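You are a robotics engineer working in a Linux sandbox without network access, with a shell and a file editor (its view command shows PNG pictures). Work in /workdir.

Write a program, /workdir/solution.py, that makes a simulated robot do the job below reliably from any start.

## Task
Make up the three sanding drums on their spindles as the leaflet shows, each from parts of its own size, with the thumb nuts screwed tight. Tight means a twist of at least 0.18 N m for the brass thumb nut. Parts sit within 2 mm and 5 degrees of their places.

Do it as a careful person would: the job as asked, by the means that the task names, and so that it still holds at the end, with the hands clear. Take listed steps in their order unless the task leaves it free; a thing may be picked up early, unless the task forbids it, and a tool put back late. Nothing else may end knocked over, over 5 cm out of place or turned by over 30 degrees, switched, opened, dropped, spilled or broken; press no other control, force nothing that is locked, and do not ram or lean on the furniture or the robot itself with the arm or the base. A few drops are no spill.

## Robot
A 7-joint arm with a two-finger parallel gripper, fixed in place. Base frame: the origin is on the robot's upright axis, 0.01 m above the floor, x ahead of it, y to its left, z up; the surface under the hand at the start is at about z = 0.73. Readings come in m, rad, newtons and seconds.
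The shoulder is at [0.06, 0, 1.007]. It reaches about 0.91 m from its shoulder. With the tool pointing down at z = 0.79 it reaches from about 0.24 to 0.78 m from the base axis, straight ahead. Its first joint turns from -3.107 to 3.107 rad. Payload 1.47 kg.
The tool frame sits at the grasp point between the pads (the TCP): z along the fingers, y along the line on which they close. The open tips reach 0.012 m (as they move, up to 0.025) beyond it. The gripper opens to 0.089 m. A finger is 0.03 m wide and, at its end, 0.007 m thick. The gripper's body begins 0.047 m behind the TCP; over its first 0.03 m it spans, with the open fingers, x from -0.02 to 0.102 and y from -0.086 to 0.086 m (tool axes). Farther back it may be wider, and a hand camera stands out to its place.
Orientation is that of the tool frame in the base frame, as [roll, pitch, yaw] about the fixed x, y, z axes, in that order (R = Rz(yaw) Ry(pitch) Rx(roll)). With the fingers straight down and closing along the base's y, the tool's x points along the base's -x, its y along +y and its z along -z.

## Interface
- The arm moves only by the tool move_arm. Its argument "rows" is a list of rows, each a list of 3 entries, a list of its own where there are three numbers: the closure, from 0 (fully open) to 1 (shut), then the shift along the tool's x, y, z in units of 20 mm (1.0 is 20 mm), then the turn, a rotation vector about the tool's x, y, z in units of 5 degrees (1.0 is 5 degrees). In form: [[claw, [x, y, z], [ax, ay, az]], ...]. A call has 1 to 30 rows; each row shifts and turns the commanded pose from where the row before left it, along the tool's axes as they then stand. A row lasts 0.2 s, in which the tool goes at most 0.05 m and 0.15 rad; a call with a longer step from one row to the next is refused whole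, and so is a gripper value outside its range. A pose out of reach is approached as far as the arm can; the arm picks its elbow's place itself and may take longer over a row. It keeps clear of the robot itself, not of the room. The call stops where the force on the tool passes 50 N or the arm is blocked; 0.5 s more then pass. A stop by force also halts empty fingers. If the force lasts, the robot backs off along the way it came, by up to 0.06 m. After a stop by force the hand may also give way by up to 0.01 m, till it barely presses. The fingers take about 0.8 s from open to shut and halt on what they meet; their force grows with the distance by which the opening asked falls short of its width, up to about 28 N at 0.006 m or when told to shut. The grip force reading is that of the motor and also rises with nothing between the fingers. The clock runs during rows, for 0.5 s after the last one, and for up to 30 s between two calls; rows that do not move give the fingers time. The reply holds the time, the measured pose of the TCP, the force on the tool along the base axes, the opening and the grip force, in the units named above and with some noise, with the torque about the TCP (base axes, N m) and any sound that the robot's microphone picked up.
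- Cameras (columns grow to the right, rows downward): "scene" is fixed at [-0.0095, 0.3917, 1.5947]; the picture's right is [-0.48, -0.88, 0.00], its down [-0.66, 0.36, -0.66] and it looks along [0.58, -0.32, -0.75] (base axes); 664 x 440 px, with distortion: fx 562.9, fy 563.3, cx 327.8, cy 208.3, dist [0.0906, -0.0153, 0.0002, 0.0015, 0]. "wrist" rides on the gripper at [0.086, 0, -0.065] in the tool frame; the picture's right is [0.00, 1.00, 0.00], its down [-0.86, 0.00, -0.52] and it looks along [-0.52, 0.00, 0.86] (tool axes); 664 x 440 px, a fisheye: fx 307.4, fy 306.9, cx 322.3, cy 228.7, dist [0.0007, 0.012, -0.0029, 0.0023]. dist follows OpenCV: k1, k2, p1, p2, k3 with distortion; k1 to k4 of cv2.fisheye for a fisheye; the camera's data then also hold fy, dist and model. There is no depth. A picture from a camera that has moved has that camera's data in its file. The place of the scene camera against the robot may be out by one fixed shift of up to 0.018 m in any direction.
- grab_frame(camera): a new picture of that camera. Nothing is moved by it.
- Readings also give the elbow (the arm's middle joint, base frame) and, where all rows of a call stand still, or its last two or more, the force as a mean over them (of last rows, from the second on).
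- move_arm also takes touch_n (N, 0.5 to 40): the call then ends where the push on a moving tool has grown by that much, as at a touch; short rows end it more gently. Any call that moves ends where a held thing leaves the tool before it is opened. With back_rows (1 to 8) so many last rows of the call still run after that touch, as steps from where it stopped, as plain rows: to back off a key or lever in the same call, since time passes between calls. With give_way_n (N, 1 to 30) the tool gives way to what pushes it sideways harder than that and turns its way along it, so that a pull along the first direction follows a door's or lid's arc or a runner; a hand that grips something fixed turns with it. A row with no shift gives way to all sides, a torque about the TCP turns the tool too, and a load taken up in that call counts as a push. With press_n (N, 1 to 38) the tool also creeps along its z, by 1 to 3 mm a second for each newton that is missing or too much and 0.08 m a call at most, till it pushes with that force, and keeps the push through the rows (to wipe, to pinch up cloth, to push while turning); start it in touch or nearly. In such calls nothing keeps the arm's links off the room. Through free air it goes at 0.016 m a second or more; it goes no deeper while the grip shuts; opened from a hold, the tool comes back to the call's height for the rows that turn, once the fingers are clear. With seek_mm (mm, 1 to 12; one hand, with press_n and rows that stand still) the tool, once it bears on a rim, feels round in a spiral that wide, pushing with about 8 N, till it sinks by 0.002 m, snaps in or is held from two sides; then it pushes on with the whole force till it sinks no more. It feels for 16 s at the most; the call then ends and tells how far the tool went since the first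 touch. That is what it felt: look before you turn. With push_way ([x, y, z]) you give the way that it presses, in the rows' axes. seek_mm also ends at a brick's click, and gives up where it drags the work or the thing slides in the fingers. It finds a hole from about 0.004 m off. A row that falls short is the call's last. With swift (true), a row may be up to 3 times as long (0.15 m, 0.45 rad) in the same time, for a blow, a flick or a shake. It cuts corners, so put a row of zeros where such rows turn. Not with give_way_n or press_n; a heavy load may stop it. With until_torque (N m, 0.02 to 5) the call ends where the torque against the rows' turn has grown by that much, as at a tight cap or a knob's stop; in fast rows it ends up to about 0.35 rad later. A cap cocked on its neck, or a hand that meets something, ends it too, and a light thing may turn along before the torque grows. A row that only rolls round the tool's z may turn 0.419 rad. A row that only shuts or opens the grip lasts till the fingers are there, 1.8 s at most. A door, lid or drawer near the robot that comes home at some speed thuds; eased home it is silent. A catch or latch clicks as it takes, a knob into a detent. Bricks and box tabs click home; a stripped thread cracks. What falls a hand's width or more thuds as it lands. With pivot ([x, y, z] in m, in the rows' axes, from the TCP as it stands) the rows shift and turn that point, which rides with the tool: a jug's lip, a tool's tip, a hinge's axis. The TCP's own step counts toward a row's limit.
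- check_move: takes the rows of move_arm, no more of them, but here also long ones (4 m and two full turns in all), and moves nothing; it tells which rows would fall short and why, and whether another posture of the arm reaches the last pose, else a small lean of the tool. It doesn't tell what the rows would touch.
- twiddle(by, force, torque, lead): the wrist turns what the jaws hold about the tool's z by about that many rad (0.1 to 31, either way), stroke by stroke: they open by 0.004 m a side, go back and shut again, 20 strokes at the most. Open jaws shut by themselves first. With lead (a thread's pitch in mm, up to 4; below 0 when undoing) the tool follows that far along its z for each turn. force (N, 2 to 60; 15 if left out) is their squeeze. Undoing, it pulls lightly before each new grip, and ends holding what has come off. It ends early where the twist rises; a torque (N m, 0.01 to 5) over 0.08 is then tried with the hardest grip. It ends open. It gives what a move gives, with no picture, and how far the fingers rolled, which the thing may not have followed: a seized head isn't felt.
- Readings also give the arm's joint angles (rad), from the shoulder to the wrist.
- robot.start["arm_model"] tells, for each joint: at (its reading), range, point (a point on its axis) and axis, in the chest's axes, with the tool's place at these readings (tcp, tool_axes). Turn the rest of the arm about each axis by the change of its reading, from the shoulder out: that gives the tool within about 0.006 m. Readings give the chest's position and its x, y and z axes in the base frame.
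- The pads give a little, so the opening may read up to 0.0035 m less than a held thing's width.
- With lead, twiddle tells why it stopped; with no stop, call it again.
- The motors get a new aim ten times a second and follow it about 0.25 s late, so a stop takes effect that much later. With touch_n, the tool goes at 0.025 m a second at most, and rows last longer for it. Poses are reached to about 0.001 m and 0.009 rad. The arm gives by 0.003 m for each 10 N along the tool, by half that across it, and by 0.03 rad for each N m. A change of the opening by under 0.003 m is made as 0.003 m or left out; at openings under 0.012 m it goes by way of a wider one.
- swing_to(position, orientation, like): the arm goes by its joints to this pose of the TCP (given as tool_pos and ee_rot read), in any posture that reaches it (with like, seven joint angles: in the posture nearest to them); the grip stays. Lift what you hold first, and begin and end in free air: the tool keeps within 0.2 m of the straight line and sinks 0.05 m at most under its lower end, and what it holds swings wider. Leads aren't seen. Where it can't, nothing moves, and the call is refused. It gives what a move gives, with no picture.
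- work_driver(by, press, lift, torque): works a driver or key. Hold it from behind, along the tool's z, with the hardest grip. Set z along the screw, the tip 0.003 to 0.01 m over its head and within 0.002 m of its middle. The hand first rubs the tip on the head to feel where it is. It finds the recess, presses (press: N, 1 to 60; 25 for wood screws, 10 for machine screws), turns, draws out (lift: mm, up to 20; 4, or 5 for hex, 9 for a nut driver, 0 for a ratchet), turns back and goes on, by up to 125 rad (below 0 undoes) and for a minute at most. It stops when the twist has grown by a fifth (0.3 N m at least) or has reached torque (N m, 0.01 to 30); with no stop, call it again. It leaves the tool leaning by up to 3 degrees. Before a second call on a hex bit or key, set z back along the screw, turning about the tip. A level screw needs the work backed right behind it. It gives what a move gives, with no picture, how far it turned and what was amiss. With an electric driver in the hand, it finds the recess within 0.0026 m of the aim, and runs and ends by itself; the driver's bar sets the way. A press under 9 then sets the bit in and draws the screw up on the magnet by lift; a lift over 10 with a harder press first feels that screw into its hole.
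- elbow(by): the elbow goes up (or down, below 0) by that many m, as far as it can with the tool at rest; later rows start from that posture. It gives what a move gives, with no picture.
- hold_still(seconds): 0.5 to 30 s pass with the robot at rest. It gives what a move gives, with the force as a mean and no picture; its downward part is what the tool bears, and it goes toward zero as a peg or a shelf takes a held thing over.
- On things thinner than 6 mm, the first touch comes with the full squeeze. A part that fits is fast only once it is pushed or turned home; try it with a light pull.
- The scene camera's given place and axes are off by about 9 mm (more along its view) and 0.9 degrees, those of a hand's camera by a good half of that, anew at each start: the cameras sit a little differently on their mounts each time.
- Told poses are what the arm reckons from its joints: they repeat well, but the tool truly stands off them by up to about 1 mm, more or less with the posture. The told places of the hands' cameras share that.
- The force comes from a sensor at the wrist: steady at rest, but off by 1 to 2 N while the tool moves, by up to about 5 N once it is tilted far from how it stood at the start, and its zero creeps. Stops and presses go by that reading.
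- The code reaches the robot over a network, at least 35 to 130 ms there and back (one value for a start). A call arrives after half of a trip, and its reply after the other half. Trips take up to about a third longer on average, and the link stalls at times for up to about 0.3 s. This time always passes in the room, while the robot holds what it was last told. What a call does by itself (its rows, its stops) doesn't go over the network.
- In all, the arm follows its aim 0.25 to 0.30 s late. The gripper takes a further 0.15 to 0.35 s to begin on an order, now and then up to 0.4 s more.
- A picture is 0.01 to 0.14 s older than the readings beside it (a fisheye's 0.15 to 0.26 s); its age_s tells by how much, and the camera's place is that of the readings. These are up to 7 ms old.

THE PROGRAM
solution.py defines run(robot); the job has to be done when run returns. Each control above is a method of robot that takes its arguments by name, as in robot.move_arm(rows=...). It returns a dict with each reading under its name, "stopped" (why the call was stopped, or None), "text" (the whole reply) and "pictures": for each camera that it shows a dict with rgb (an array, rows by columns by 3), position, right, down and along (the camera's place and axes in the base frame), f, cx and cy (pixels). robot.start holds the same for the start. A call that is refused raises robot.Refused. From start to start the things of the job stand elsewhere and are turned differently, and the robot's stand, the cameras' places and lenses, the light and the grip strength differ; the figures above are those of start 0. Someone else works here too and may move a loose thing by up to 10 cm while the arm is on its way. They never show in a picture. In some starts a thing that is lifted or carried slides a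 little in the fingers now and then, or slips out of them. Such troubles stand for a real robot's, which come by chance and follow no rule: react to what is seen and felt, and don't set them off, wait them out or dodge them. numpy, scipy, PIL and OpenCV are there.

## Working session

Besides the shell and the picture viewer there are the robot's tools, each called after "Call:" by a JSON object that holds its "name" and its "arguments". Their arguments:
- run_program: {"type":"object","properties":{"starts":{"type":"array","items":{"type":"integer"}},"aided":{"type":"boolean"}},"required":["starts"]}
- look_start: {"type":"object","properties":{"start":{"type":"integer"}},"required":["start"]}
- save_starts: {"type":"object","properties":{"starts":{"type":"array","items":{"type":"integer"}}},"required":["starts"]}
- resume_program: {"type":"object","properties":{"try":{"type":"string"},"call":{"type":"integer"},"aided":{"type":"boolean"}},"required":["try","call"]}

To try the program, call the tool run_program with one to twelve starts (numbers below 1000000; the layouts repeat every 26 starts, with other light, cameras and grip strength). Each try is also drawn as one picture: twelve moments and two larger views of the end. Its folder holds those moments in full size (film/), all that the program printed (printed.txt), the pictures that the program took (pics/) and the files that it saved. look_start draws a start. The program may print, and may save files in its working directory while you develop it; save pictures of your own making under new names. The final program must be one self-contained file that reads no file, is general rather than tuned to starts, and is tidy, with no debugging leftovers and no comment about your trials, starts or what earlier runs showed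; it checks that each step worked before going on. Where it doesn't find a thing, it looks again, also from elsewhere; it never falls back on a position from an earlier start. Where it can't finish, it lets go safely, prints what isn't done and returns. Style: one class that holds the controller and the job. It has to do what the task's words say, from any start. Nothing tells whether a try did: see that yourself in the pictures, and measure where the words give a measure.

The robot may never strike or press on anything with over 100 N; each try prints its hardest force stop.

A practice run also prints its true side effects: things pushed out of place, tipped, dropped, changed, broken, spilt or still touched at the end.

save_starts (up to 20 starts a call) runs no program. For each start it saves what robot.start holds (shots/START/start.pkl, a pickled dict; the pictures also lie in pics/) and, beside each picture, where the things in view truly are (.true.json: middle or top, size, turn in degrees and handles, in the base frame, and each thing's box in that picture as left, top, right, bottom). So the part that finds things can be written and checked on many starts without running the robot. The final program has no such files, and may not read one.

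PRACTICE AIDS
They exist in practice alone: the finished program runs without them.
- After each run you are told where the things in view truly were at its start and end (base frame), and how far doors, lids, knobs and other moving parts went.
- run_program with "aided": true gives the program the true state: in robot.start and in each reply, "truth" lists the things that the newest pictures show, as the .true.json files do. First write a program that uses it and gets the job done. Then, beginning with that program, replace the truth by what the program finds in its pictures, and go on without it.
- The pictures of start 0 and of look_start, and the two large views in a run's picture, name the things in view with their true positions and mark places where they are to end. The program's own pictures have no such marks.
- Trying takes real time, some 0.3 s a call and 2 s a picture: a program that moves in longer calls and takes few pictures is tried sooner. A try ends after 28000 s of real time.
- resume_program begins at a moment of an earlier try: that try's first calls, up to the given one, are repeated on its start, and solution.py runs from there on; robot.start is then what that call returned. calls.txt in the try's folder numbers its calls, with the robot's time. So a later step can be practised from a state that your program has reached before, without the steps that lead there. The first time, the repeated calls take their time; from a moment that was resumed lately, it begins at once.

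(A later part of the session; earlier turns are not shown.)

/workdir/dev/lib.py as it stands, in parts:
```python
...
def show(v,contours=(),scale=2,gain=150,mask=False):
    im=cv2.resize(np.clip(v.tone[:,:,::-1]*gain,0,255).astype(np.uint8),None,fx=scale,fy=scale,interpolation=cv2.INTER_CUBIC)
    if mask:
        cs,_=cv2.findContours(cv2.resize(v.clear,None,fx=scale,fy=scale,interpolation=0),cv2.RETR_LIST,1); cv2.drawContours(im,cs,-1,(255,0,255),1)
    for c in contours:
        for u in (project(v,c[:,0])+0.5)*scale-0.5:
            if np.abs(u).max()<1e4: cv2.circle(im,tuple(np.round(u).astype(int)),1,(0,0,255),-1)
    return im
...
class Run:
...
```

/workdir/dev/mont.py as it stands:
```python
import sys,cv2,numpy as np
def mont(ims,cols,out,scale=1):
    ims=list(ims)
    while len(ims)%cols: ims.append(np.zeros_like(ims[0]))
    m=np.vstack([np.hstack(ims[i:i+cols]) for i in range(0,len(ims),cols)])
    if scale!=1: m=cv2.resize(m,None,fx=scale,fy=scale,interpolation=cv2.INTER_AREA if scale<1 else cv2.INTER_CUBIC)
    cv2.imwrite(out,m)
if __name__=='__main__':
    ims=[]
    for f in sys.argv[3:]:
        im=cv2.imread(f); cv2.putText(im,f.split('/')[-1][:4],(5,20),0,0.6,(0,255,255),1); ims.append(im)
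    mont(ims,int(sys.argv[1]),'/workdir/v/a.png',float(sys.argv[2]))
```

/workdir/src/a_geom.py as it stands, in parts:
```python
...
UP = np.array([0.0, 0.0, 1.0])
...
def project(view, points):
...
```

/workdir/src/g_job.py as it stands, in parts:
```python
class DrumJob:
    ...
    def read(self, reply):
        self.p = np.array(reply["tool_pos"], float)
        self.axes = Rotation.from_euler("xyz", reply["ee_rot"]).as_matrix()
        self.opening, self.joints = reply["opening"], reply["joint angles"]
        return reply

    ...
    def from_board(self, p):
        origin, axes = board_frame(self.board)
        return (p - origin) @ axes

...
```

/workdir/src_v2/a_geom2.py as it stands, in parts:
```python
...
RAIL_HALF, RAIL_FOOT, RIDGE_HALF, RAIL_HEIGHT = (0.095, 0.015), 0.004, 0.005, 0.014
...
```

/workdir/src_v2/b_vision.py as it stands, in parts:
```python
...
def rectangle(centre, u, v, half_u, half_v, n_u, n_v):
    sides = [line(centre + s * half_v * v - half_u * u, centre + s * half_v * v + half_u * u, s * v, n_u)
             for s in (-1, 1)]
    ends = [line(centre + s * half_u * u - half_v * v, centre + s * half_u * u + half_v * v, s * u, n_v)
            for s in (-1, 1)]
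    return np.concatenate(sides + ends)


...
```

Call:
{"name": "run_program", "arguments": {"starts": [39,45,47,49,51,53], "aided": true}}

```text
start 39: the program ran to its end; ended at 1800 s after 1102 calls; force stops 0; side effects: none; picture: runs/024_start39/film.png
truly, at the start (base frame, m): small flange middle [0.705, 0.191, 0.753], turned 176.0 degrees; small rubber drum middle [0.561, 0.401, 0.772], turned -132.0 degrees; small sanding sleeve middle [0.681, -0.212, 0.771], turned 95.0 degrees; small washer middle [0.692, 0.04, 0.764], turned -91.0 degrees; medium flange middle [0.688, 0.348, 0.753], turned -100.0 degrees; medium rubber drum middle [0.441, -0.061, 0.772], turned -37.0 degrees; medium sanding sleeve middle [0.446, -0.202, 0.771], turned -2.0 degrees; medium washer middle [0.692, -0.025, 0.764], turned -91.0 degrees; large flange middle [0.456, 0.226, 0.753], turned -106.0 degrees; large rubber drum middle [0.577, 0.278, 0.772], turned 83.0 degrees; large sanding sleeve middle [0.363, -0.149, 0.771], turned 92.0 degrees; large washer middle [0.693, 0.11, 0.764], turned -91.0 degrees; brass thumb nut middle [0.801, -0.279, 0.756], turned 1.0 degrees; brass thumb nut middle [0.572, -0.131, 0.756], turned -28.0 degrees; brass thumb nut middle [0.703, -0.124, 0.756], turned 88.0 degrees
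truly, at the end (base frame, m): 
......................................................................................................................................................................................................................................................................................................................................................................................................................................................................................................................................................................................................................................................................................................................................................................................................................................................................................................................................................................................................................................................................................................................................................................................................................................................................................................................................................................................................................................................................................................................................................................................................................................................................................................................................................................................................................................
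1.9
unconfirmed fetch Msleeve v 72 e 0.12 c 0.00 29
unconfirmed pick Mdrum v 112 e 0.33 c 0.48 1
tight Swasher 0.9
tight Swasher 0.9
tight Swasher 0.9
tight Swasher 0.9
tight Swasher -1.7
tight Swasher -1.7
tight Swasher -1.7
tight Swasher -1.7
tight Swasher -2.2
tight Swasher -2.2
tight Swasher -2.2
tight Swasher -2.2
tight Swasher -2.4
tight Swasher -2.4
tight Swasher -2.4
tight Swasher -2.4
tight Swasher -3.4
tight Swasher -3.4
tight Swasher -3.4
tight Swasher -3.4
tight Swasher -3.1
tight Swasher -3.1
tight Swasher -3.1
tight Swasher -3.1
tight Swasher -3.4
tight Swasher -3.4
tight Swasher -3.4
tight Swasher -3.4
tight Swasher -4.9
tight Swasher -4.9
tight Swasher -4.9
tight Swasher -4.9
fitted 9 twists dz -2.1 cpu 115

start 45: the program ran to its end; ended at 1275 s after 904 calls; force stops 0; side effects: none; picture: runs/024_start45/film.png
truly, at the start (base frame, m): small flange middle [0.497, 0.386, 0.743], turned 23.0 degrees; small rubber drum middle [0.488, 0.259, 0.762], turned -62.0 degrees; small sanding sleeve middle [0.629, -0.143, 0.761], turned -62.0 degrees; small washer middle [0.718, 0.177, 0.754], turned -84.0 degrees; medium flange middle [0.521, 0.147, 0.743], turned -180.0 degrees; medium rubber drum middle [0.651, 0.369, 0.762], turned 97.0 degrees; medium sanding sleeve middle [0.715, -0.018, 0.761], turned -3.0 degrees; medium washer middle [0.723, 0.126, 0.754], turned -89.0 degrees; large flange middle [0.345, 0.345, 0.743], turned 125.0 degrees; large rubber drum middle [0.651, 0.436, 0.762], turned -2.0 degrees; large sanding sleeve middle [0.574, -0.079, 0.761], turned -73.0 degrees; large washer middle [0.71, 0.247, 0.754], turned -84.0 degrees; brass thumb nut middle [0.53, 0.029, 0.746], turned -61.0 degrees;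 brass thumb nut middle [0.781, -0.142, 0.746], turned 109.0 degrees; brass thumb nut middle [0.497, 0.089, 0.746], turned 81.0 degrees
truly, at the end (base frame, m): small flange middle [0.607, 0.266, 0.765], turned 40.0 degrees; small rubber drum middle [0.608, 0.266, 0.793], turned -49.0 degrees; small sanding sleeve middle [0.629, -0.143, 0.761], turned -62.0 degrees; small washer middle [0.718, 0.177, 0.754], turned -84.0 degrees; medium flange middle [0.618, 0.176, 0.765], turned -119.0 degrees; medium rubber drum middle [0.617, 0.177, 0.793], turned 76.0 degrees; medium sanding sleeve middle [0.715, -0.018, 0.761], turned -3.0 degrees; medium washer middle [0.723, 0.126, 0.754], turned -89.0 degrees; large flange middle [0.628, 0.082, 0.765], turned 124.0 degrees; large rubber drum middle [0.745, 0.269, 0.771], turned -80.0 degrees; large sanding sleeve middle [0.574, -0.079, 0.761], turned -73.0 degrees; large washer middle [0.709, 0.246, 0.754], turned -85.0 degrees; brass thumb nut middle [0.53, 0.029, 0.746], turned -61.0 degrees; brass thumb nut middle [0.781, -0.142, 0.746], turned 109.0 degrees; brass thumb nut middle [0.497, 0.089, 0.746], turned 81.0 degrees
0.733 side 6 tilt 50 lean 0 gap -16.1 width 46 margin 4 square False stretch 0.507 cpu 0.1
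!! tight Ldrum -16.1
Stopped: the hand cannot get at the large drum. Not done: large drum, small sleeve, medium sleeve, large sleeve, small washer, medium washer, large washer, small nut, medium nut, large nut.
................................................................................................................................................................................................................................................................................................................................................................................................................................................................................................................................................................................................................................................................................................................................................................................................................................................................................................................................................................................................................................................................................................................................................................................................................................................................................................................................................................................................................................................................................................................................................................................................................................................................................................................................................................................................................................................................................................................................................................................................................................................................................
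unconfirmed fetch Ldrum v 127 e 0.21 c 0.40 10
unconfirmed fetch Ldrum v 187 e 0.20 c 0.39 10
tight Ldrum -16.1
tight Ldrum -16.1
tight Ldrum -16.1
tight Ldrum -16.1
fitted 5 twists dz -0.6 cpu 74

start 47: the program ran to its end; ended at 1411 s after 870 calls; force stops 0; side effects: none; picture: runs/024_start47/film.png
truly, at the start (base frame, m): small flange middle [0.515, 0.053, 0.741], turned -54.0 degrees; small rubber drum middle [0.843, 0.146, 0.76], turned 53.0 degrees; small sanding sleeve middle [0.697, -0.359, 0.759], turned 9.0 degrees; small washer middle [0.725, -0.069, 0.752], turned -103.0 degrees; medium flange middle [0.765, 0.189, 0.741], turned -134.0 degrees; medium rubber drum middle [0.509, 0.21, 0.76], turned -133.0 degrees; medium sanding sleeve middle [0.619, -0.351, 0.759], turned 21.0 degrees; medium washer middle [0.715, -0.115, 0.752], turned -104.0 degrees; large flange middle [0.6, 0.178, 0.741], turned 176.0 degrees; large rubber drum middle [0.682, 0.256, 0.76], turned 152.0 degrees; large sanding sleeve middle [0.48, -0.045, 0.759], turned -138.0 degrees; large washer middle [0.741, -0.001, 0.752], turned -103.0 degrees; brass thumb nut middle [0.664, -0.276, 0.744], turned 24.0 degrees; brass thumb nut middle [0.57, -0.241, 0.744], turned 0.0 degrees; brass thumb nut middle [0.804, -0.017, 0.744], turned -78.0 degrees
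truly, at the end (base frame, m): small flange middle [0.652, 0.051, 0.763], turned -39.0 degrees; small rubber drum middle [0.651, 0.052, 0.791], turned -115.0 degrees; small sanding sleeve middle [0.651, 0.052, 0.79], turned 67.0 degrees; small washer middle [0.684, -0.061, 0.738], turned -84.0 degrees; medium flange middle [0.63, -0.036, 0.763], turned -130.0 degrees; medium rubber drum middle [0.63, -0.036, 0.791], turned -127.0 degrees; medium sanding sleeve middle [0.63, -0.037, 0.79], turned 88.0 degrees; medium washer middle [0.715, -0.115, 0.752], turned -104.0 degrees; large flange middle [0.609, -0.129, 0.763], turned 172.0 degrees; large rubber drum middle [0.608, -0.128, 0.791], turned -134.0 degrees; large sanding sleeve middle [0.609, -0.128, 0.79], turned -2.0 degrees; large washer middle [0.741, -0.001, 0.752], turned -103.0 degrees; brass thumb nut middle [0.664, -0.276, 0.744], turned 24.0 degrees; brass thumb nut middle [0.57, -0.241, 0.744], turned 0.0 degrees; brass thumb nut middle [0.804, -0.017, 0.744], turned -78.0 degrees
h 0.635 cpu 1.8
!! tight Swasher -4.6
Stopped: the hand cannot get at the small washer. Not done: small washer, medium washer, large washer, small nut, medium nut, large nut.
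................................................................................................................................................................................................................................................................................................................................................................................................................................................................................................................................................................................................................................................................................................................................................................................................................................................................................................................................................................................................................................................................................................................................................................................................................................................................................................................................................................................................................................................................................................................................................................................................................................................................................................................................................................................................................................................................................................................................................................................................................................................................................
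unconfirmed pick Mflange v 24 e 0.22 c 0.00 56
tight Swasher 1.3
tight Swasher -2.4
tight Swasher -2.4
tight Swasher -2.4
tight Swasher -2.4
tight Swasher -3.2
tight Swasher -3.2
tight Swasher -3.2
tight Swasher -3.2
tight Swasher -4.6
tight Swasher -4.6
tight Swasher -4.6
tight Swasher -4.6
fitted 9 twists dz -0.7 cpu 56

start 49: the program ran to its end; ended at 1813 s after 1127 calls; force stops 0; side effects: sd drum large was dropped, not set down; sd flange large was dropped, not set down; sd drum medium was dropped, not set down; picture: runs/024_start49/film.png
truly, at the start (base frame, m): small flange middle [0.75, 0.363, 0.744], turned -81.0 degrees; small rubber drum middle [0.463, 0.441, 0.762], turned 11.0 degrees; small sanding sleeve middle [0.705, -0.333, 0.762], turned -135.0 degrees; small washer middle [0.736, 0.082, 0.755], turned -82.0 degrees; medium flange middle [0.473, 0.234, 0.744], turned -88.0 degrees; medium rubber drum middle [0.648, 0.291, 0.762], turned 172.0 degrees; medium sanding sleeve middle [0.555, -0.365, 0.762], turned 173.0 degrees; medium washer middle [0.746, 0.021, 0.755], turned -82.0 degrees; large flange middle [0.64, 0.382, 0.744], turned 111.0 degrees; large rubber drum middle [0.468, 0.091, 0.762], turned 146.0 degrees; large sanding sleeve middle [0.51, -0.2, 0.762], turned -63.0 degrees; large washer middle [0.728, 0.154, 0.755], turned -82.0 degrees; brass thumb nut middle [0.728, -0.185, 0.747], turned 168.0 degrees; brass thumb nut middle [0.763, -0.068, 0.747], turned -31.0 degrees; brass thumb nut middle [0.549, 0.018, 0.747], turned -110.0 degrees
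truly, at the end (base frame, m): small flange middle [0.625, 0.17, 0.766], turned -55.0 degrees; small rubber drum middle [0.625, 0.171, 0.793], turned 52.0 degrees; small sanding sleeve middle [0.625, 0.17, 0.793], turned 166.0 degrees; small washer middle [0.695, 0.089, 0.741], turned -163.0 degrees; medium flange middle [0.637, 0.081, 0.766], turned -63.0 degrees; medium rubber drum middle [0.637, 0.081, 0.793], turned -161.0 degrees; medium sanding sleeve middle [0.638, 0.081, 0.793], turned -94.0 degrees; medium washer middle [0.746, 0.021, 0.755], turned -82.0 degrees; large flange middle [0.65, -0.013, 0.766], turned -175.0 degrees; large rubber drum middle [0.65, -0.013, 0.793], turned 91.0 degrees; large sanding sleeve middle [0.65, -0.013, 0.793], turned -113.0 degrees; large washer middle [0.728, 0.154, 0.755], turned -82.0 degrees; brass thumb nut middle [0.728, -0.185, 0.747], turned 168.0 degrees; brass thumb nut middle [0.763, -0.068, 0.747], turned -31.0 degrees; brass thumb nut middle [0.549, 0.018, 0.747], turned -110.0 degrees
d: the hand cannot get at the small washer. Not done: small washer, medium washer, large washer, small nut, medium nut, large nut.
.....................................................................................................................................................................................................................................................................................................................................................................................................................................................................................................................................................................................................................................................................................................................................................................................................................................................................................................................................................................................................................................................................................................................................................................................................................................................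...........................................................................................................................................................................................................................................................................................................................................................................................................................................................................................................................................................................................................................................................................................................................................................................................................................
unconfirmed fetch Sdrum v 78 e 0.32 c 0.80 1
slide seen Mdrum [-0.1  0.   4.7] 0 deg v 118
tight Swasher 1.1
tight Swasher -2.3
tight Swasher -2.3
tight Swasher -2.3
tight Swasher -2.3
tight Swasher -3.1
tight Swasher -3.1
tight Swasher -3.1
tight Swasher -3.1
tight Swasher -4.7
tight Swasher -4.7
tight Swasher -4.7
tight Swasher -4.7
fitted 9 twists dz -0.3 cpu 66

start 51: the program ran to its end; ended at 2564 s after 1329 calls; force stops 0; side effects: none; picture: runs/024_start51/film.png
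truly, at the start (base frame, m): small flange middle [0.714, 0.331, 0.745], turned 163.0 degrees; small rubber drum middle [0.744, 0.241, 0.764], turned -19.0 degrees; small sanding sleeve middle [0.745, -0.184, 0.763], turned 74.0 degrees; small washer middle [0.698, -0.034, 0.756], turned -88.0 degrees; medium flange middle [0.693, 0.178, 0.745], turned -120.0 degrees; medium rubber drum middle [0.581, 0.302, 0.764], turned -156.0 degrees; medium sanding sleeve middle [0.632, -0.228, 0.763], turned -10.0 degrees; medium washer middle [0.7, -0.09, 0.756], turned -86.0 degrees; large flange middle [0.387, 0.096, 0.745], turned 149.0 degrees; large rubber drum middle [0.481, 0.223, 0.764], turned 175.0 degrees; large sanding sleeve middle [0.455, -0.411, 0.763], turned 15.0 degrees; large washer middle [0.695, 0.036, 0.756], turned -88.0 degrees; brass thumb nut middle [0.473, -0.186, 0.748], turned -75.0 degrees; brass thumb nut middle [0.533, -0.277, 0.748], turned 179.0 degrees; brass thumb nut middle [0.739, -0.288, 0.748], turned -111.0 degrees
truly, at the end (base frame, m): small flange middle [0.594, 0.063, 0.767], turned 53.0 degrees; small rubber drum middle [0.595, 0.063, 0.795], turned 68.0 degrees; small sanding sleeve middle [0.595, 0.063, 0.794], turned -13.0 degrees; small washer middle [0.594, 0.062, 0.819], turned 43.0 degrees; medium flange middle [0.597, -0.027, 0.767], turned -96.0 degrees; medium rubber drum middle [0.597, -0.027, 0.795], turned -140.0 degrees; medium sanding sleeve middle [0.597, -0.028, 0.794], turned 100.0 degrees; medium washer middle [0.598, -0.027, 0.819], turned 118.0 degrees; large flange middle [0.601, -0.122, 0.767], turned -179.0 degrees; large rubber drum middle [0.601, -0.122, 0.795], turned 169.0 degrees; large sanding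 sleeve middle [0.6, -0.121, 0.794], turned 107.0 degrees; large washer middle [0.601, -0.122, 0.819], turned 48.0 degrees; brass thumb nut middle [0.594, 0.063, 0.828], turned -9.0 degrees; brass thumb nut middle [0.597, -0.027, 0.828], turned 141.0 degrees; brass thumb nut middle [0.601, -0.122, 0.828], turned 17.0 degrees
the wrist rose to the torque asked for [0.248, 0.457, -0.532, 1.848, 0.295, 0.909, 2.169]
  twist 0.32666666666666666 call 1322
  confirm check_place Lnut view 219 call 1327 True edges 0.66 colour 0.91 shift [ 0.1 -0.1] err [-0.3 -0.2  0.5]
........................................................................................................................................................................................................................................................................................................................................................................................................................................................................................................................................................................................................................................................................................................................................................................................................................................................................................................................................................................................................................................................................................................................................................................................................................................................................................................................................................................................................................................................................................................................................................................................................................................................................................................................................................................................................................................................................................................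........................................................................................................................................................................
unconfirmed pick Sdrum v 64 e 0.28 c 0.67 None
791 10: it sank and bears again, or is 
tight Mwasher 0.1
tight Mwasher 0.1
tight Mwasher 0.1
tight Mwasher 0.1
slide seen Mnut [-0.1  0.   1.5] -0 deg v 201
fitted 15 twists dz -0.3 0.26/9 0.32/5 0.33/2 cpu 55

start 53: the program ran to its end; ended at 1518 s after 939 calls; force stops 0; side effects: sf barrel1 was pushed out of place; picture: runs/024_start53/film.png
truly, at the start (base frame, m): small flange middle [0.644, 0.441, 0.746], turned -73.0 degrees; small rubber drum middle [0.646, 0.513, 0.764], turned -44.0 degrees; small sanding sleeve middle [0.53, -0.071, 0.764], turned -109.0 degrees; small washer middle [0.698, 0.22, 0.757], turned -77.0 degrees; medium flange middle [0.365, 0.31, 0.746], turned -176.0 degrees; medium rubber drum middle [0.681, 0.374, 0.764], turned -170.0 degrees; medium sanding sleeve middle [0.764, -0.074, 0.764], turned 94.0 degrees; medium washer middle [0.71, 0.163, 0.757], turned -82.0 degrees; large flange middle [0.45, 0.098, 0.746], turned 107.0 degrees; large rubber drum middle [0.531, 0.544, 0.764], turned -47.0 degrees; large sanding sleeve middle [0.667, -0.116, 0.764], turned 171.0 degrees; large washer middle [0.682, 0.288, 0.757], turned -77.0 degrees; brass thumb nut middle [0.688, -0.024, 0.749], turned -98.0 degrees; brass thumb nut middle [0.549, 0.379, 0.749], turned -135.0 degrees; brass thumb nut middle [0.78, -0.194, 0.749], turned 99.0 degrees
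truly, at the end (base frame, m): small flange middle [0.578, 0.295, 0.768], turned -28.0 degrees; small rubber drum middle [0.578, 0.295, 0.795], turned -12.0 degrees; small sanding sleeve middle [0.578, 0.295, 0.795], turned 127.0 degrees; small washer middle [0.578, 0.295, 0.82], turned -122.0 degrees; medium flange middle [0.598, 0.207, 0.768], turned -161.0 degrees; medium rubber drum middle [0.598, 0.207, 0.795], turned 159.0 degrees; medium sanding sleeve middle [0.598, 0.207, 0.795], turned 158.0 degrees; medium washer middle [0.674, 0.159, 0.743], turned -79.0 degrees; large flange middle [0.62, 0.115, 0.768], turned 166.0 degrees; large rubber drum middle [0.62, 0.115, 0.795], turned 91.0 degrees; large sanding sleeve middle [0.62, 0.115, 0.795], turned -116.0 degrees; large washer middle [0.682, 0.288, 0.757], turned -77.0 degrees; brass thumb nut middle [0.688, -0.024, 0.749], turned -98.0 degrees; brass thumb nut middle [0.549, 0.379, 0.749], turned -135.0 degrees; brass thumb nut middle [0.78, -0.194, 0.749], turned 99.0 degrees
m washer, large washer, small nut, medium nut, large nut.
..................................................................................................................................................................................................................................................................................................................................................................................................................................................................................................................................................................................................................................................................................................................................................................................................................................................................................................................................................................................................................................................................................................................................................................................................................................................................................................................................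..............................................................................................................................................................................................................................................................................................................................................................................................................................................................................................................................................................................................................................................................................................................................................
453 10: it sank and bears again, or is 
slide seen Ldrum [-0.2  0.   2.9] -0 deg v 100
tight Mwasher 1.1
tight Mwasher -3.1
tight Mwasher -3.1
tight Mwasher -3.1
tight Mwasher -3.1
tight Mwasher -3.5
tight Mwasher -3.5
tight Mwasher -3.5
tight Mwasher -3.5
tight Mwasher -3.7
tight Mwasher -3.7
tight Mwasher -3.7
tight Mwasher -3.7
tight Mwasher -4.1
tight Mwasher -4.1
tight Mwasher -4.1
tight Mwasher -4.1
fitted 10 twists dz -1.0 cpu 61
```

```bash
cd /workdir && for s in 47 49 53; do echo "== $s"; awk '/DROP .washer/{f=1} f' runs/024_start$s/printed.txt | sed '/^\.\.\.\./,$d' | grep -v "!! tight" | uniq -w 100 | cut -c1-190 | head -22; done
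```

```text
== 47
!! DROP Swasher 791 [  5.  92. 138.]
  thread_on Swasher False call 791 [  65.8 -119.2   62.6] 27.8
!! not threaded Swasher 791
!! search Swasher True call 792 v 143 + 4 moved 34 at [  7.  58. -20.] tilt 0 score 1.94 err (0.6, 180) cpu 0
 plan Swasher [ 0.6836 -0.0606  0.7378] [-0.  0.  1.] r 0.627 side -10 tilt 0 lean 0 gap 1.3 width 21 margin 4 square False stretch 0.560 cpu 2.0
  confirm fetch Swasher view 147 call 809 True edges 1.00 colour 0.96 shift [0.1 0.2] err [-0.3  0.6 -0.2]
  confirm pick Swasher view 148 call 812 True edges 0.89 colour 0.26 shift [-0.2 -0.1] err [-0.5  0.5 -0.2]
   stop 814 move_arm touch [0.6936, -0.0627, 0.7652] [-0.4, 0.8, 0.0] 0.0293
  pick Swasher False call 814 [-0.058, 0.808, -0.052, 1.459, 0.044, 0.876, 0.145] 0.0293
!! pick failed Swasher 814
!! search Swasher True call 814 v 149 + 4 moved 0 at [  7.  58. -20.] tilt 0 score 1.91 err (0.6, 180) cpu 0
 plan Swasher [ 0.6838 -0.0605  0.7378] [-0.  0.  1.] r 0.627 side 20 tilt 0 lean 0 gap -2.4 width 21 margin 4 square False stretch 0.560 cpu 2.1
  confirm fetch Swasher view 153 call 833 True edges 1.00 colour 0.97 shift [ 0.1 -0.1] err [-0.2  0.4 -0.2]
   stop 834 move_arm touch [0.6931, -0.0585, 0.7834] [-0.7, 0.9, 0.5] 0.0289
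  pick Swasher False call 834 [-0.072, 0.775, -0.028, 1.459, 0.026, 0.909, -0.363] 0.0289
!! pick failed Swasher 834
!! search Swasher True call 834 v 154 + 4 moved 0 at [  7.  58. -20.] tilt 0 score 1.92 err (0.6, 180) cpu 0
 plan Swasher [ 0.6838 -0.0604  0.7378] [-0.  0.  1.] r 0.627 side -40 tilt 0 lean 0 gap -3.2 width 21 margin 4 square False stretch 0.558 cpu 1.6
  confirm fetch Swasher view 158 call 853 True edges 1.00 colour 0.99 shift [ 0.1 -0.1] err [-0.1  0.5 -0.2]
   stop 854 move_arm touch [0.6915, -0.0673, 0.7833] [-0.5, 0.8, 0.3] 0.0289
  pick Swasher False call 854 [-0.037, 0.771, -0.091, 1.468, 0.08, 0.904, 0.641] 0.0289
!! pick failed Swasher 854
== 49
!! DROP Swasher 1048 [  8.  90. 139.]
  thread_on Swasher False call 1048 [103.  -89.   61.9] 27.8
!! not threaded Swasher 1048
!! search Swasher True call 1049 v 207 + 4 moved 34 at [ -6.  58. -20.] tilt 0 score 1.97 err (0.9, 0) cpu 1
 plan Swasher [0.6947 0.0895 0.7403] [-0.  0.  1.] r 0.641 side 0 tilt 0 lean 0 gap 1.1 width 21 margin 4 square False stretch 0.575 cpu 2.4
  confirm fetch Swasher view 211 call 1066 True edges 1.00 colour 0.96 shift [ 0.2 -0.4] err [-0.1  0.  -0.7]
  confirm pick Swasher view 212 call 1069 True edges 0.95 colour 0.30 shift [-0.1  0.2] err [-0.2  0.2 -0.7]
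   stop 1071 move_arm touch [0.7047, 0.0909, 0.768] [1.0, 0.1, 0.7] 0.0284
  pick Swasher False call 1071 [0.164, 0.853, -0.035, 1.367, 0.04, 0.922, -0.023] 0.0284
!! pick failed Swasher 1071
!! search Swasher True call 1071 v 213 + 4 moved 0 at [ -5.  58. -20.] tilt 0 score 1.95 err (0.8, 0) cpu 0
 plan Swasher [0.695  0.0893 0.7403] [-0.  0.  1.] r 0.641 side -30 tilt 0 lean 0 gap -2.3 width 21 margin 4 square False stretch 0.574 cpu 2.0
  confirm fetch Swasher view 217 call 1090 True edges 1.00 colour 0.98 shift [ 0.1 -0.1] err [ 0.   0.2 -0.7]
   stop 1091 move_arm touch [0.7038, 0.0849, 0.7858] [0.4, 0.0, 1.2] 0.0288
  pick Swasher False call 1091 [0.171, 0.822, -0.056, 1.368, 0.054, 0.956, 0.483] 0.0288
!! pick failed Swasher 1091
!! search Swasher True call 1091 v 218 + 4 moved 0 at [ -5.  58. -20.] tilt 0 score 1.96 err (0.8, 0) cpu 1
 plan Swasher [0.6949 0.0894 0.7403] [-0.  0.  1.] r 0.641 side 30 tilt 0 lean 0 gap -3.1 width 21 margin 4 square False stretch 0.574 cpu 2.2
  confirm fetch Swasher view 222 call 1110 True edges 1.00 colour 0.96 shift [-0. -0.] err [-0.1  0.4 -0.7]
   stop 1111 move_arm touch [0.702, 0.0945, 0.786] [0.5, 0.0, 1.3] 0.0292
  pick Swasher False call 1111 [0.124, 0.817, 0.031, 1.375, -0.031, 0.949, -0.501] 0.0292
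!! pick failed Swasher 1111
== 53
!! DROP Mwasher 806 [ 63.  94. 138.]
  thread_on Mwasher False call 806 [107.5 -45.   61.9] 16.4
!! not threaded Mwasher 806
!! search Mwasher True call 807 v 145 + 4 moved 1 at [63. 95. -6.] tilt 0 score 1.96 err (0.6, 0) cpu 0
 plan Mwasher [0.7064 0.1627 0.7567] [0. 0. 1.] r 0.667 side 80 tilt 0 lean 0 gap 5.2 width 33 margin 8 square True stretch 0.591 cpu 0.1
  confirm fetch Mwasher view 149 call 825 True edges 1.00 colour 0.97 shift [-0.1  0.1] err [ 0.3 -0.2 -0.3]
  confirm pick Mwasher view 150 call 828 True edges 1.00 colour 0.90 shift [ 0.1 -0.1] err [ 0.5 -0.3 -0.3]
  pick Mwasher True call 836 [0.059, 0.784, 0.318, 1.124, -0.237, 1.267, -1.276] 0.0324
!! DROP Mwasher 839 [ 26.  48. 139.]
  thread_on Mwasher False call 839 [ 54.  -19.6  63.5] 18.6
!! not threaded Mwasher 839
!! search Mwasher True call 840 v 152 + 4 moved 36 at [ 59.  63. -20.] tilt 0 score 1.90 err (0.5, 180) cpu 0
 plan Mwasher [0.6739 0.1587 0.7427] [ 0. -0.  1.] r 0.634 side 0 tilt 0 lean 0 gap 1.1 width 33 margin 4 square False stretch 0.563 cpu 1.9
  confirm fetch Mwasher view 156 call 857 True edges 1.00 colour 0.97 shift [ 0.1 -0. ] err [-0.1 -0.3 -0.3]
  confirm pick Mwasher view 157 call 860 True edges 0.73 colour 0.00 shift [-0.6 -0.4] err [-0.6 -0.7 -0.3]
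   stop 863 move_arm touch [0.6783, 0.1592, 0.768] [-1.0, -0.4, 0.4] 0.0412
  pick Mwasher False call 863 [0.096, 0.819, 0.209, 1.45, -0.202, 0.89, 0.115] 0.0412
!! pick failed Mwasher 863
!! search Mwasher True call 863 v 158 + 4 moved 1 at [ 59.  62. -20.] tilt 0 score 1.92 err (0.4, 180) cpu 0
 plan Mwasher [0.6737 0.1589 0.7427] [-0.  0.  1.] r 0.634 side -20 tilt -15 lean 0 gap -3.1 width 33 margin 8 square False stretch 0.615 cpu 1.6
  confirm fetch Mwasher view 162 call 882 True edges 1.00 colour 0.97 shift [-0.  -0.4] err [-0.3 -0.5 -0.3]
   stop 883 move_arm touch [0.669, 0.1599, 0.7861] [-0.4, -0.9, 1.5] 0.0488
```

View /workdir/runs/024_start45/film.png

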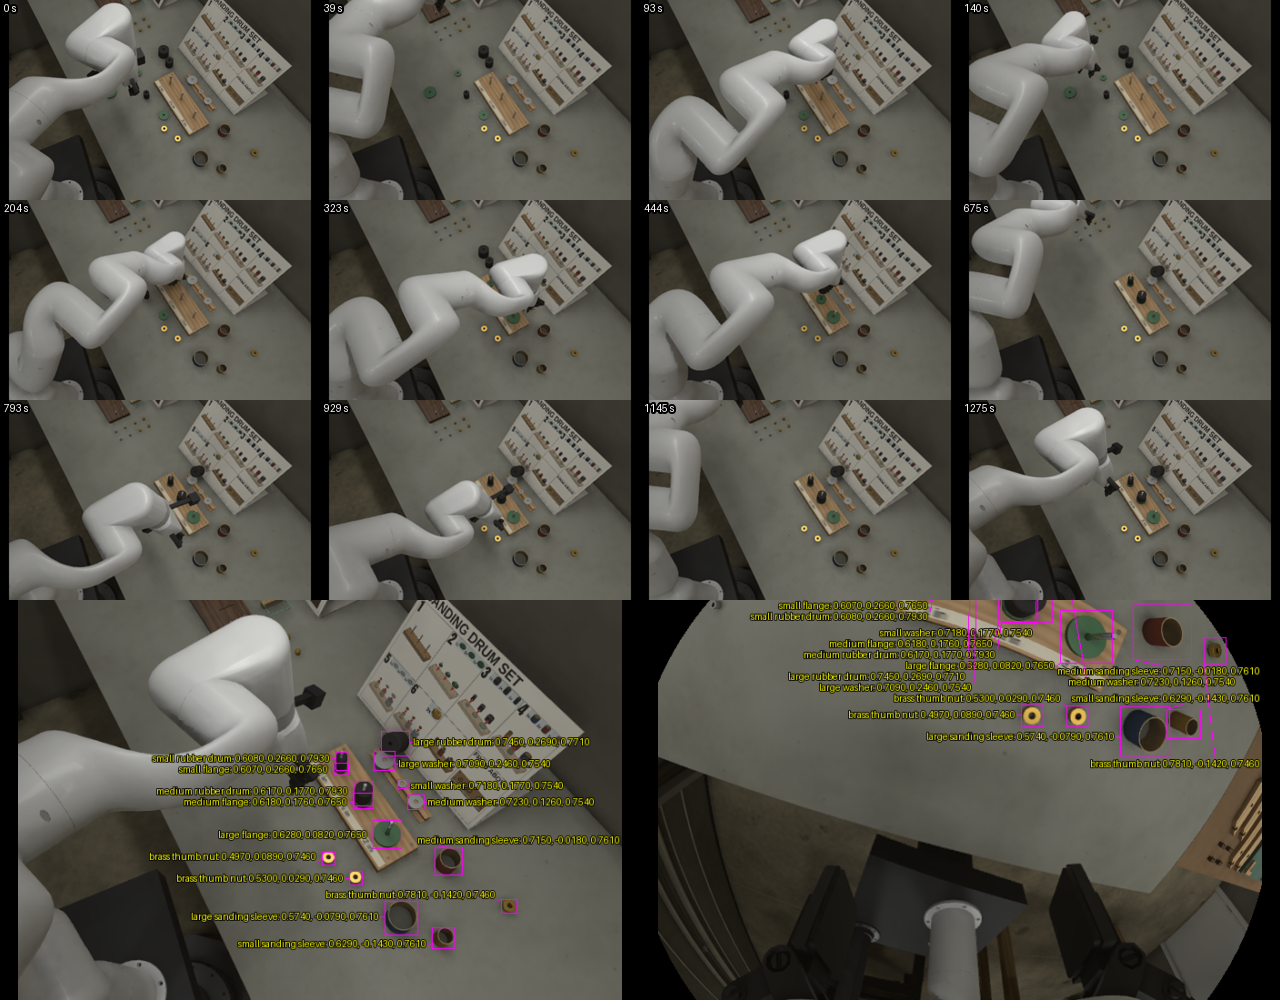

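```bash
cd /workdir && cat > /tmp/t.py <<'E'
exec(open('dev/lib.py').read())
ims=[]
for name,idx in (('024_start47',(144,147)),('024_start53',(153,156))):
    R=Run(name); j=R.job; P=j.from_board(j.fixtures[1]); print(name,P.min(0),P.max(0),[j.from_board(p.centre) for p in j.first if p.kind.name=='washer'])
    Q=j.fixtures[1]; c=Q.mean(0); u=np.linalg.svd((Q-c)[:,:2])[2][0]; u=np.r_[u,0]; w=np.cross(UP,u); c[2]=j.table
    for i in idx:
        v=R[i]; C=[rectangle(c+RAIL_FOOT*UP,u,w,*RAIL_HALF,40,6),rectangle(c+RAIL_HEIGHT*UP,u,w,RAIL_HALF[0],RIDGE_HALF,40,3)]
        im=show(v,C,3,170); q=project(v,c)*3; print(j.from_board(v.p))
        ims.append(cv2.getRectSubPix(im,(900,420),tuple(map(float,q))))
cv2.imwrite('/tmp/a.png',np.vstack([np.hstack(ims[:2]),np.hstack(ims[2:])]))
E
python3 /tmp/t.py
```

```text
024_start47 [-0.085   0.0844 -0.018 ] [ 0.1052  0.1156 -0.008 ] [array([ 0.0051,  0.0998, -0.0065]), array([ 0.0518,  0.1002, -0.0065]), array([-0.0649,  0.0998, -0.0065])]
[0.0803 0.1724 0.2679]
[0.0076 0.1515 0.204 ]
024_start53 [-0.0883  0.0842 -0.018 ] [ 0.1022  0.1169 -0.008 ] [array([ 0.0051,  0.0999, -0.0065]), array([ 0.063 ,  0.099 , -0.0065]), array([-0.0649,  0.0999, -0.0065])]
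[0.1041 0.1329 0.2618]
[0.0538 0.1558 0.1958]
```

View /tmp/a.png

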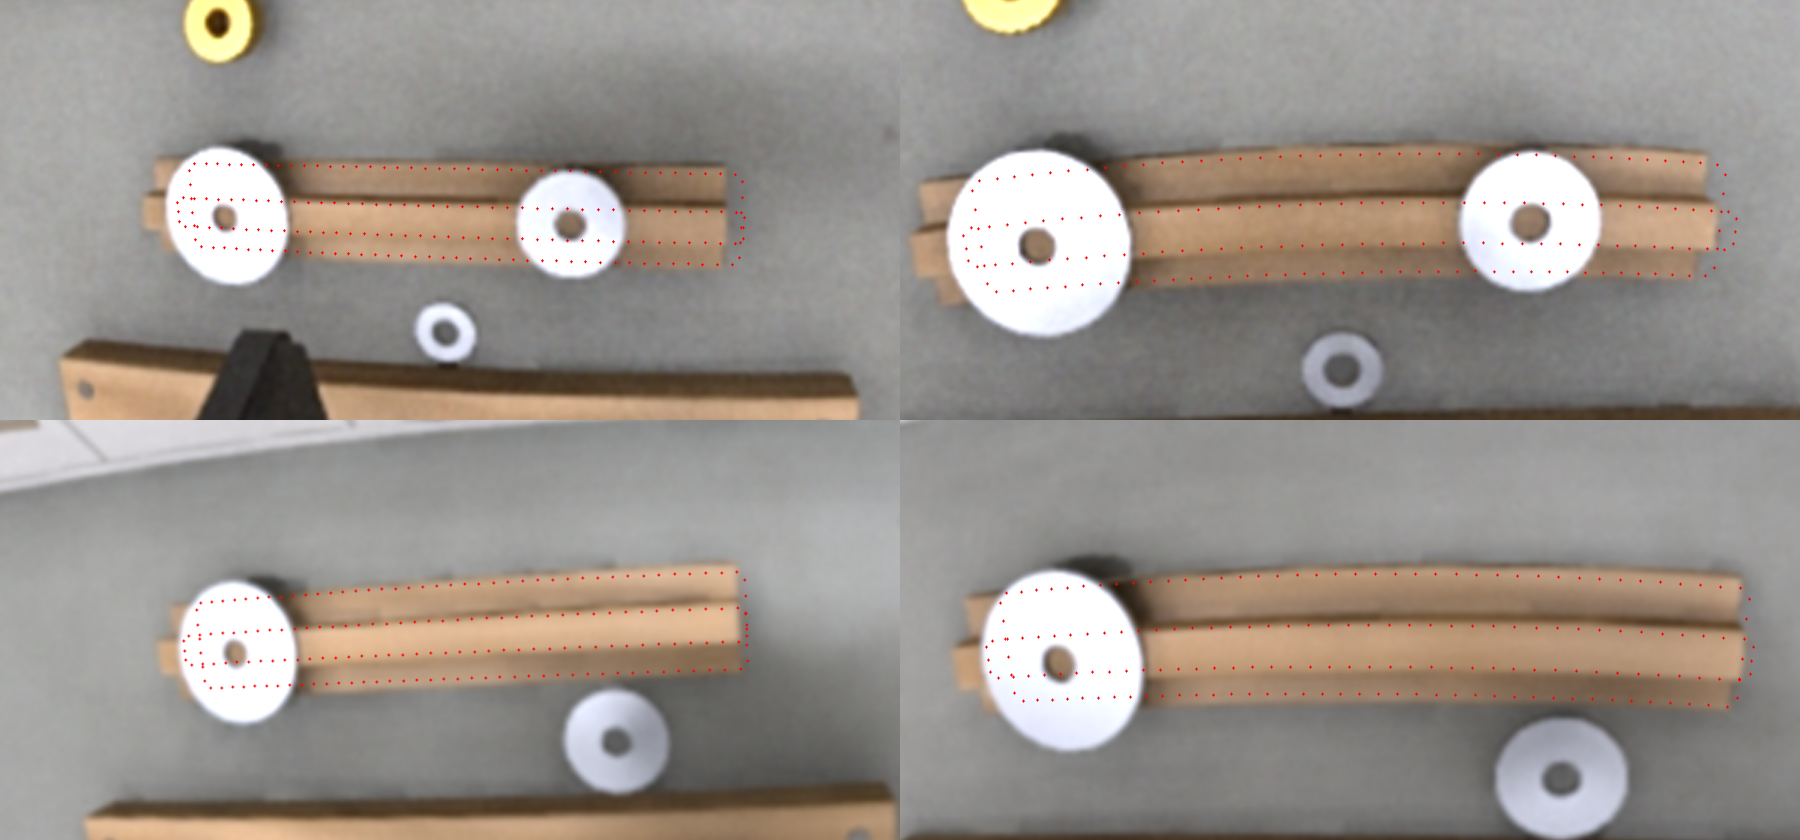

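```bash
cd /workdir && grep -E "^!! (DROP|search)|set down" runs/024_start53/printed.txt | cut -c1-150 | head -24; echo; grep -E "^!! (DROP|search) Ldrum|plan Ldrum" runs/024_start45/printed.txt | cut -c1-170 | uniq -w 90; cat > /tmp/t.py <<'E'
exec(open('dev/lib.py').read())
R=Run('024_start53'); j=R.job; seen=[]
for d in R.log:
    for t in d['truth'] or []:
        if not any(w in t['name'] for w in ('flange','drum','sleeve','washer','thumb')):
            c=np.array(t['centre'])
            if all(np.linalg.norm(c-s)>0.004 for s in seen): seen.append(c); print(d['index'],d['call'],t['name'],j.from_board(c),t['tilt'])
E
python3 /tmp/t.py
```

```text
!! DROP Sflange 86 [-198.   36.  139.]
  set down Sflange call 87 15.0 [-0.1952  0.0358 -0.0175] [0. 0. 1.] [0.353, 0.634, 0.319, 1.433, 0.031, 0.937, -0.939] cpu 0.1
!! search Sflange True call 87 v 21 + 4 moved 4 at [-193.   32.  -18.] tilt 0 score 1.70 err (0.3, 0) cpu 0
!! DROP Lflange 181 [  87. -106.  138.]
!! search Lflange True call 182 v 38 + 4 moved 18 at [  80. -123.  -18.] tilt 0 score 1.71 err (0.3, 0) cpu 0
  set down Sdrum call 248 15.0 [-0.2576  0.0158  0.001 ] [0. 0. 1.] [0.764, 0.735, -0.024, 1.616, 0.024, 0.536, -0.014] cpu 0.1
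!! DROP Sdrum 270 [-175. -132.  139.]
!! search Sdrum True call 271 v 53 + 4 moved 111 at [-105. -219.    1.] tilt 0 score 1.66 err (0.5, 0) cpu 0
!! DROP Sdrum 302 [ -73. -147.  139.]
!! search Sdrum True call 303 v 60 + 4 moved 66 at [-101. -207.    1.] tilt 0 score 1.67 err (0.3, 0) cpu 0
  set down Mdrum call 369 15.0 [-0.2568 -0.0453  0.001 ] [0. 0. 1.] [0.78, 0.586, 0.01, 1.876, -0.003, 0.422, 0.0] cpu 0.1
!! DROP Mdrum 389 [-176. -172.  138.]
!! search Mdrum True call 390 v 75 + 4 moved 101 at [-252. -106.   -3.] tilt 90 score 1.38 err (0.9, 90) cpu 1
  set down Mdrum call 422 62.0 [-0.2581 -0.1043  0.001 ] [0. 0. 1.] [0.339, 0.93, 0.555, 2.396, 0.082, -1.176, -0.482] cpu 0.1
!! DROP Ldrum 481 [-328.  -34.  138.]
  set down Ldrum call 482 15.0 [-0.3312 -0.03    0.001 ] [0. 0. 1.] [0.909, 0.56, -0.045, 1.543, 0.028, 0.777, -0.009] cpu 0.1
!! search Ldrum True call 482 v 90 + 4 moved 136 at [-445. -106.    3.] tilt 88 score 1.60 err (0.9, 90) cpu 1
  set down Ldrum call 517 60.0 [-0.3906 -0.1352  0.001 ] [0. 0. 1.] [1.869, 1.318, -1.07, 2.14, -0.286, -1.068, 1.189] cpu 0.1
!! DROP Ssleeve 570 [ 248. -138.  139.]
!! search Ssleeve True call 571 v 105 + 4 moved 37 at [ 212. -130.   -5.] tilt 85 score 1.43 err (2.3, 90) cpu 1
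  set down Ssleeve call 604 57.0 [ 0.228  -0.1341  0.0005] [0. 0. 1.] [0.213, 0.524, -0.75, 2.367, 1.656, 1.288, -2.677] cpu 0.1
!! DROP Ssleeve 625 [ -10. -114.  140.]
!! search Ssleeve True call 626 v 115 + 4 moved 106 at [ 94. -94.  -6.] tilt 87 score 1.36 err (1.7, 90) cpu 1
  set down Ssleeve call 658 59.0 [ 0.14   -0.1345  0.0005] [0. 0. 1.] [0.005, 0.4, -0.372, 2.421, 1.552, 1.138, -2.738] cpu 0.1

 plan Ldrum [0.6512 0.4362 0.7616] [-0. -0.  1.] r 0.735 side 0 tilt 15 lean 0 gap 20.0 width 51 margin 8 square False stretch 0.592 cpu 0.1
!! DROP Ldrum 309 [-226.   10.  138.]
!! search Ldrum True call 310 v 60 + 67 moved 187 at [-83. 132.   3.] tilt 90 score 1.05 err (8.7, 51) cpu 20
 plan Ldrum [0.7398 0.2691 0.764 ] [-0.268   0.9634 -0.    ] r 0.731 side -6 tilt 25 lean 0 gap 3.9 width 46 margin 8 square False stretch 0.551 cpu 0.1
!! search Ldrum True call 522 v 128 + 59 moved 4 at [-80. 136.   0.] tilt 85 score 1.05 err (10.4, 51) cpu 16
 plan Ldrum [0.7433 0.2665 0.761 ] [ 0.5335 -0.8418  0.082 ] r 0.733 side 11 tilt 25 lean 0 gap 3.4 width 46 margin 8 square False stretch 0.555 cpu 0.1
!! search Ldrum True call 709 v 188 + 63 moved 2 at [-82. 134.   3.] tilt 90 score 1.05 err (7.6, 51) cpu 20
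 plan Ldrum [0.7421 0.2683 0.764 ] [-0.4606  0.8876  0.    ] r 0.733 side 6 tilt 50 lean 0 gap -16.1 width 46 margin 4 square False stretch 0.507 cpu 0.1
4 18 short pine rail [ 0.706  -0.0553 -0.0142] 0
7 28 knurled brass cap [-0.4454  0.0349 -0.0152] 0
8 31 steel spacer [-0.4452 -0.0749 -0.0152] 0
18 72 knurled brass cap [-0.4446  0.0871 -0.0152] 0
72 375 steel spacer [-0.4456 -0.0235 -0.0152] 0
94 500 steel spacer [-0.4997 -0.0756 -0.0152] 0
```

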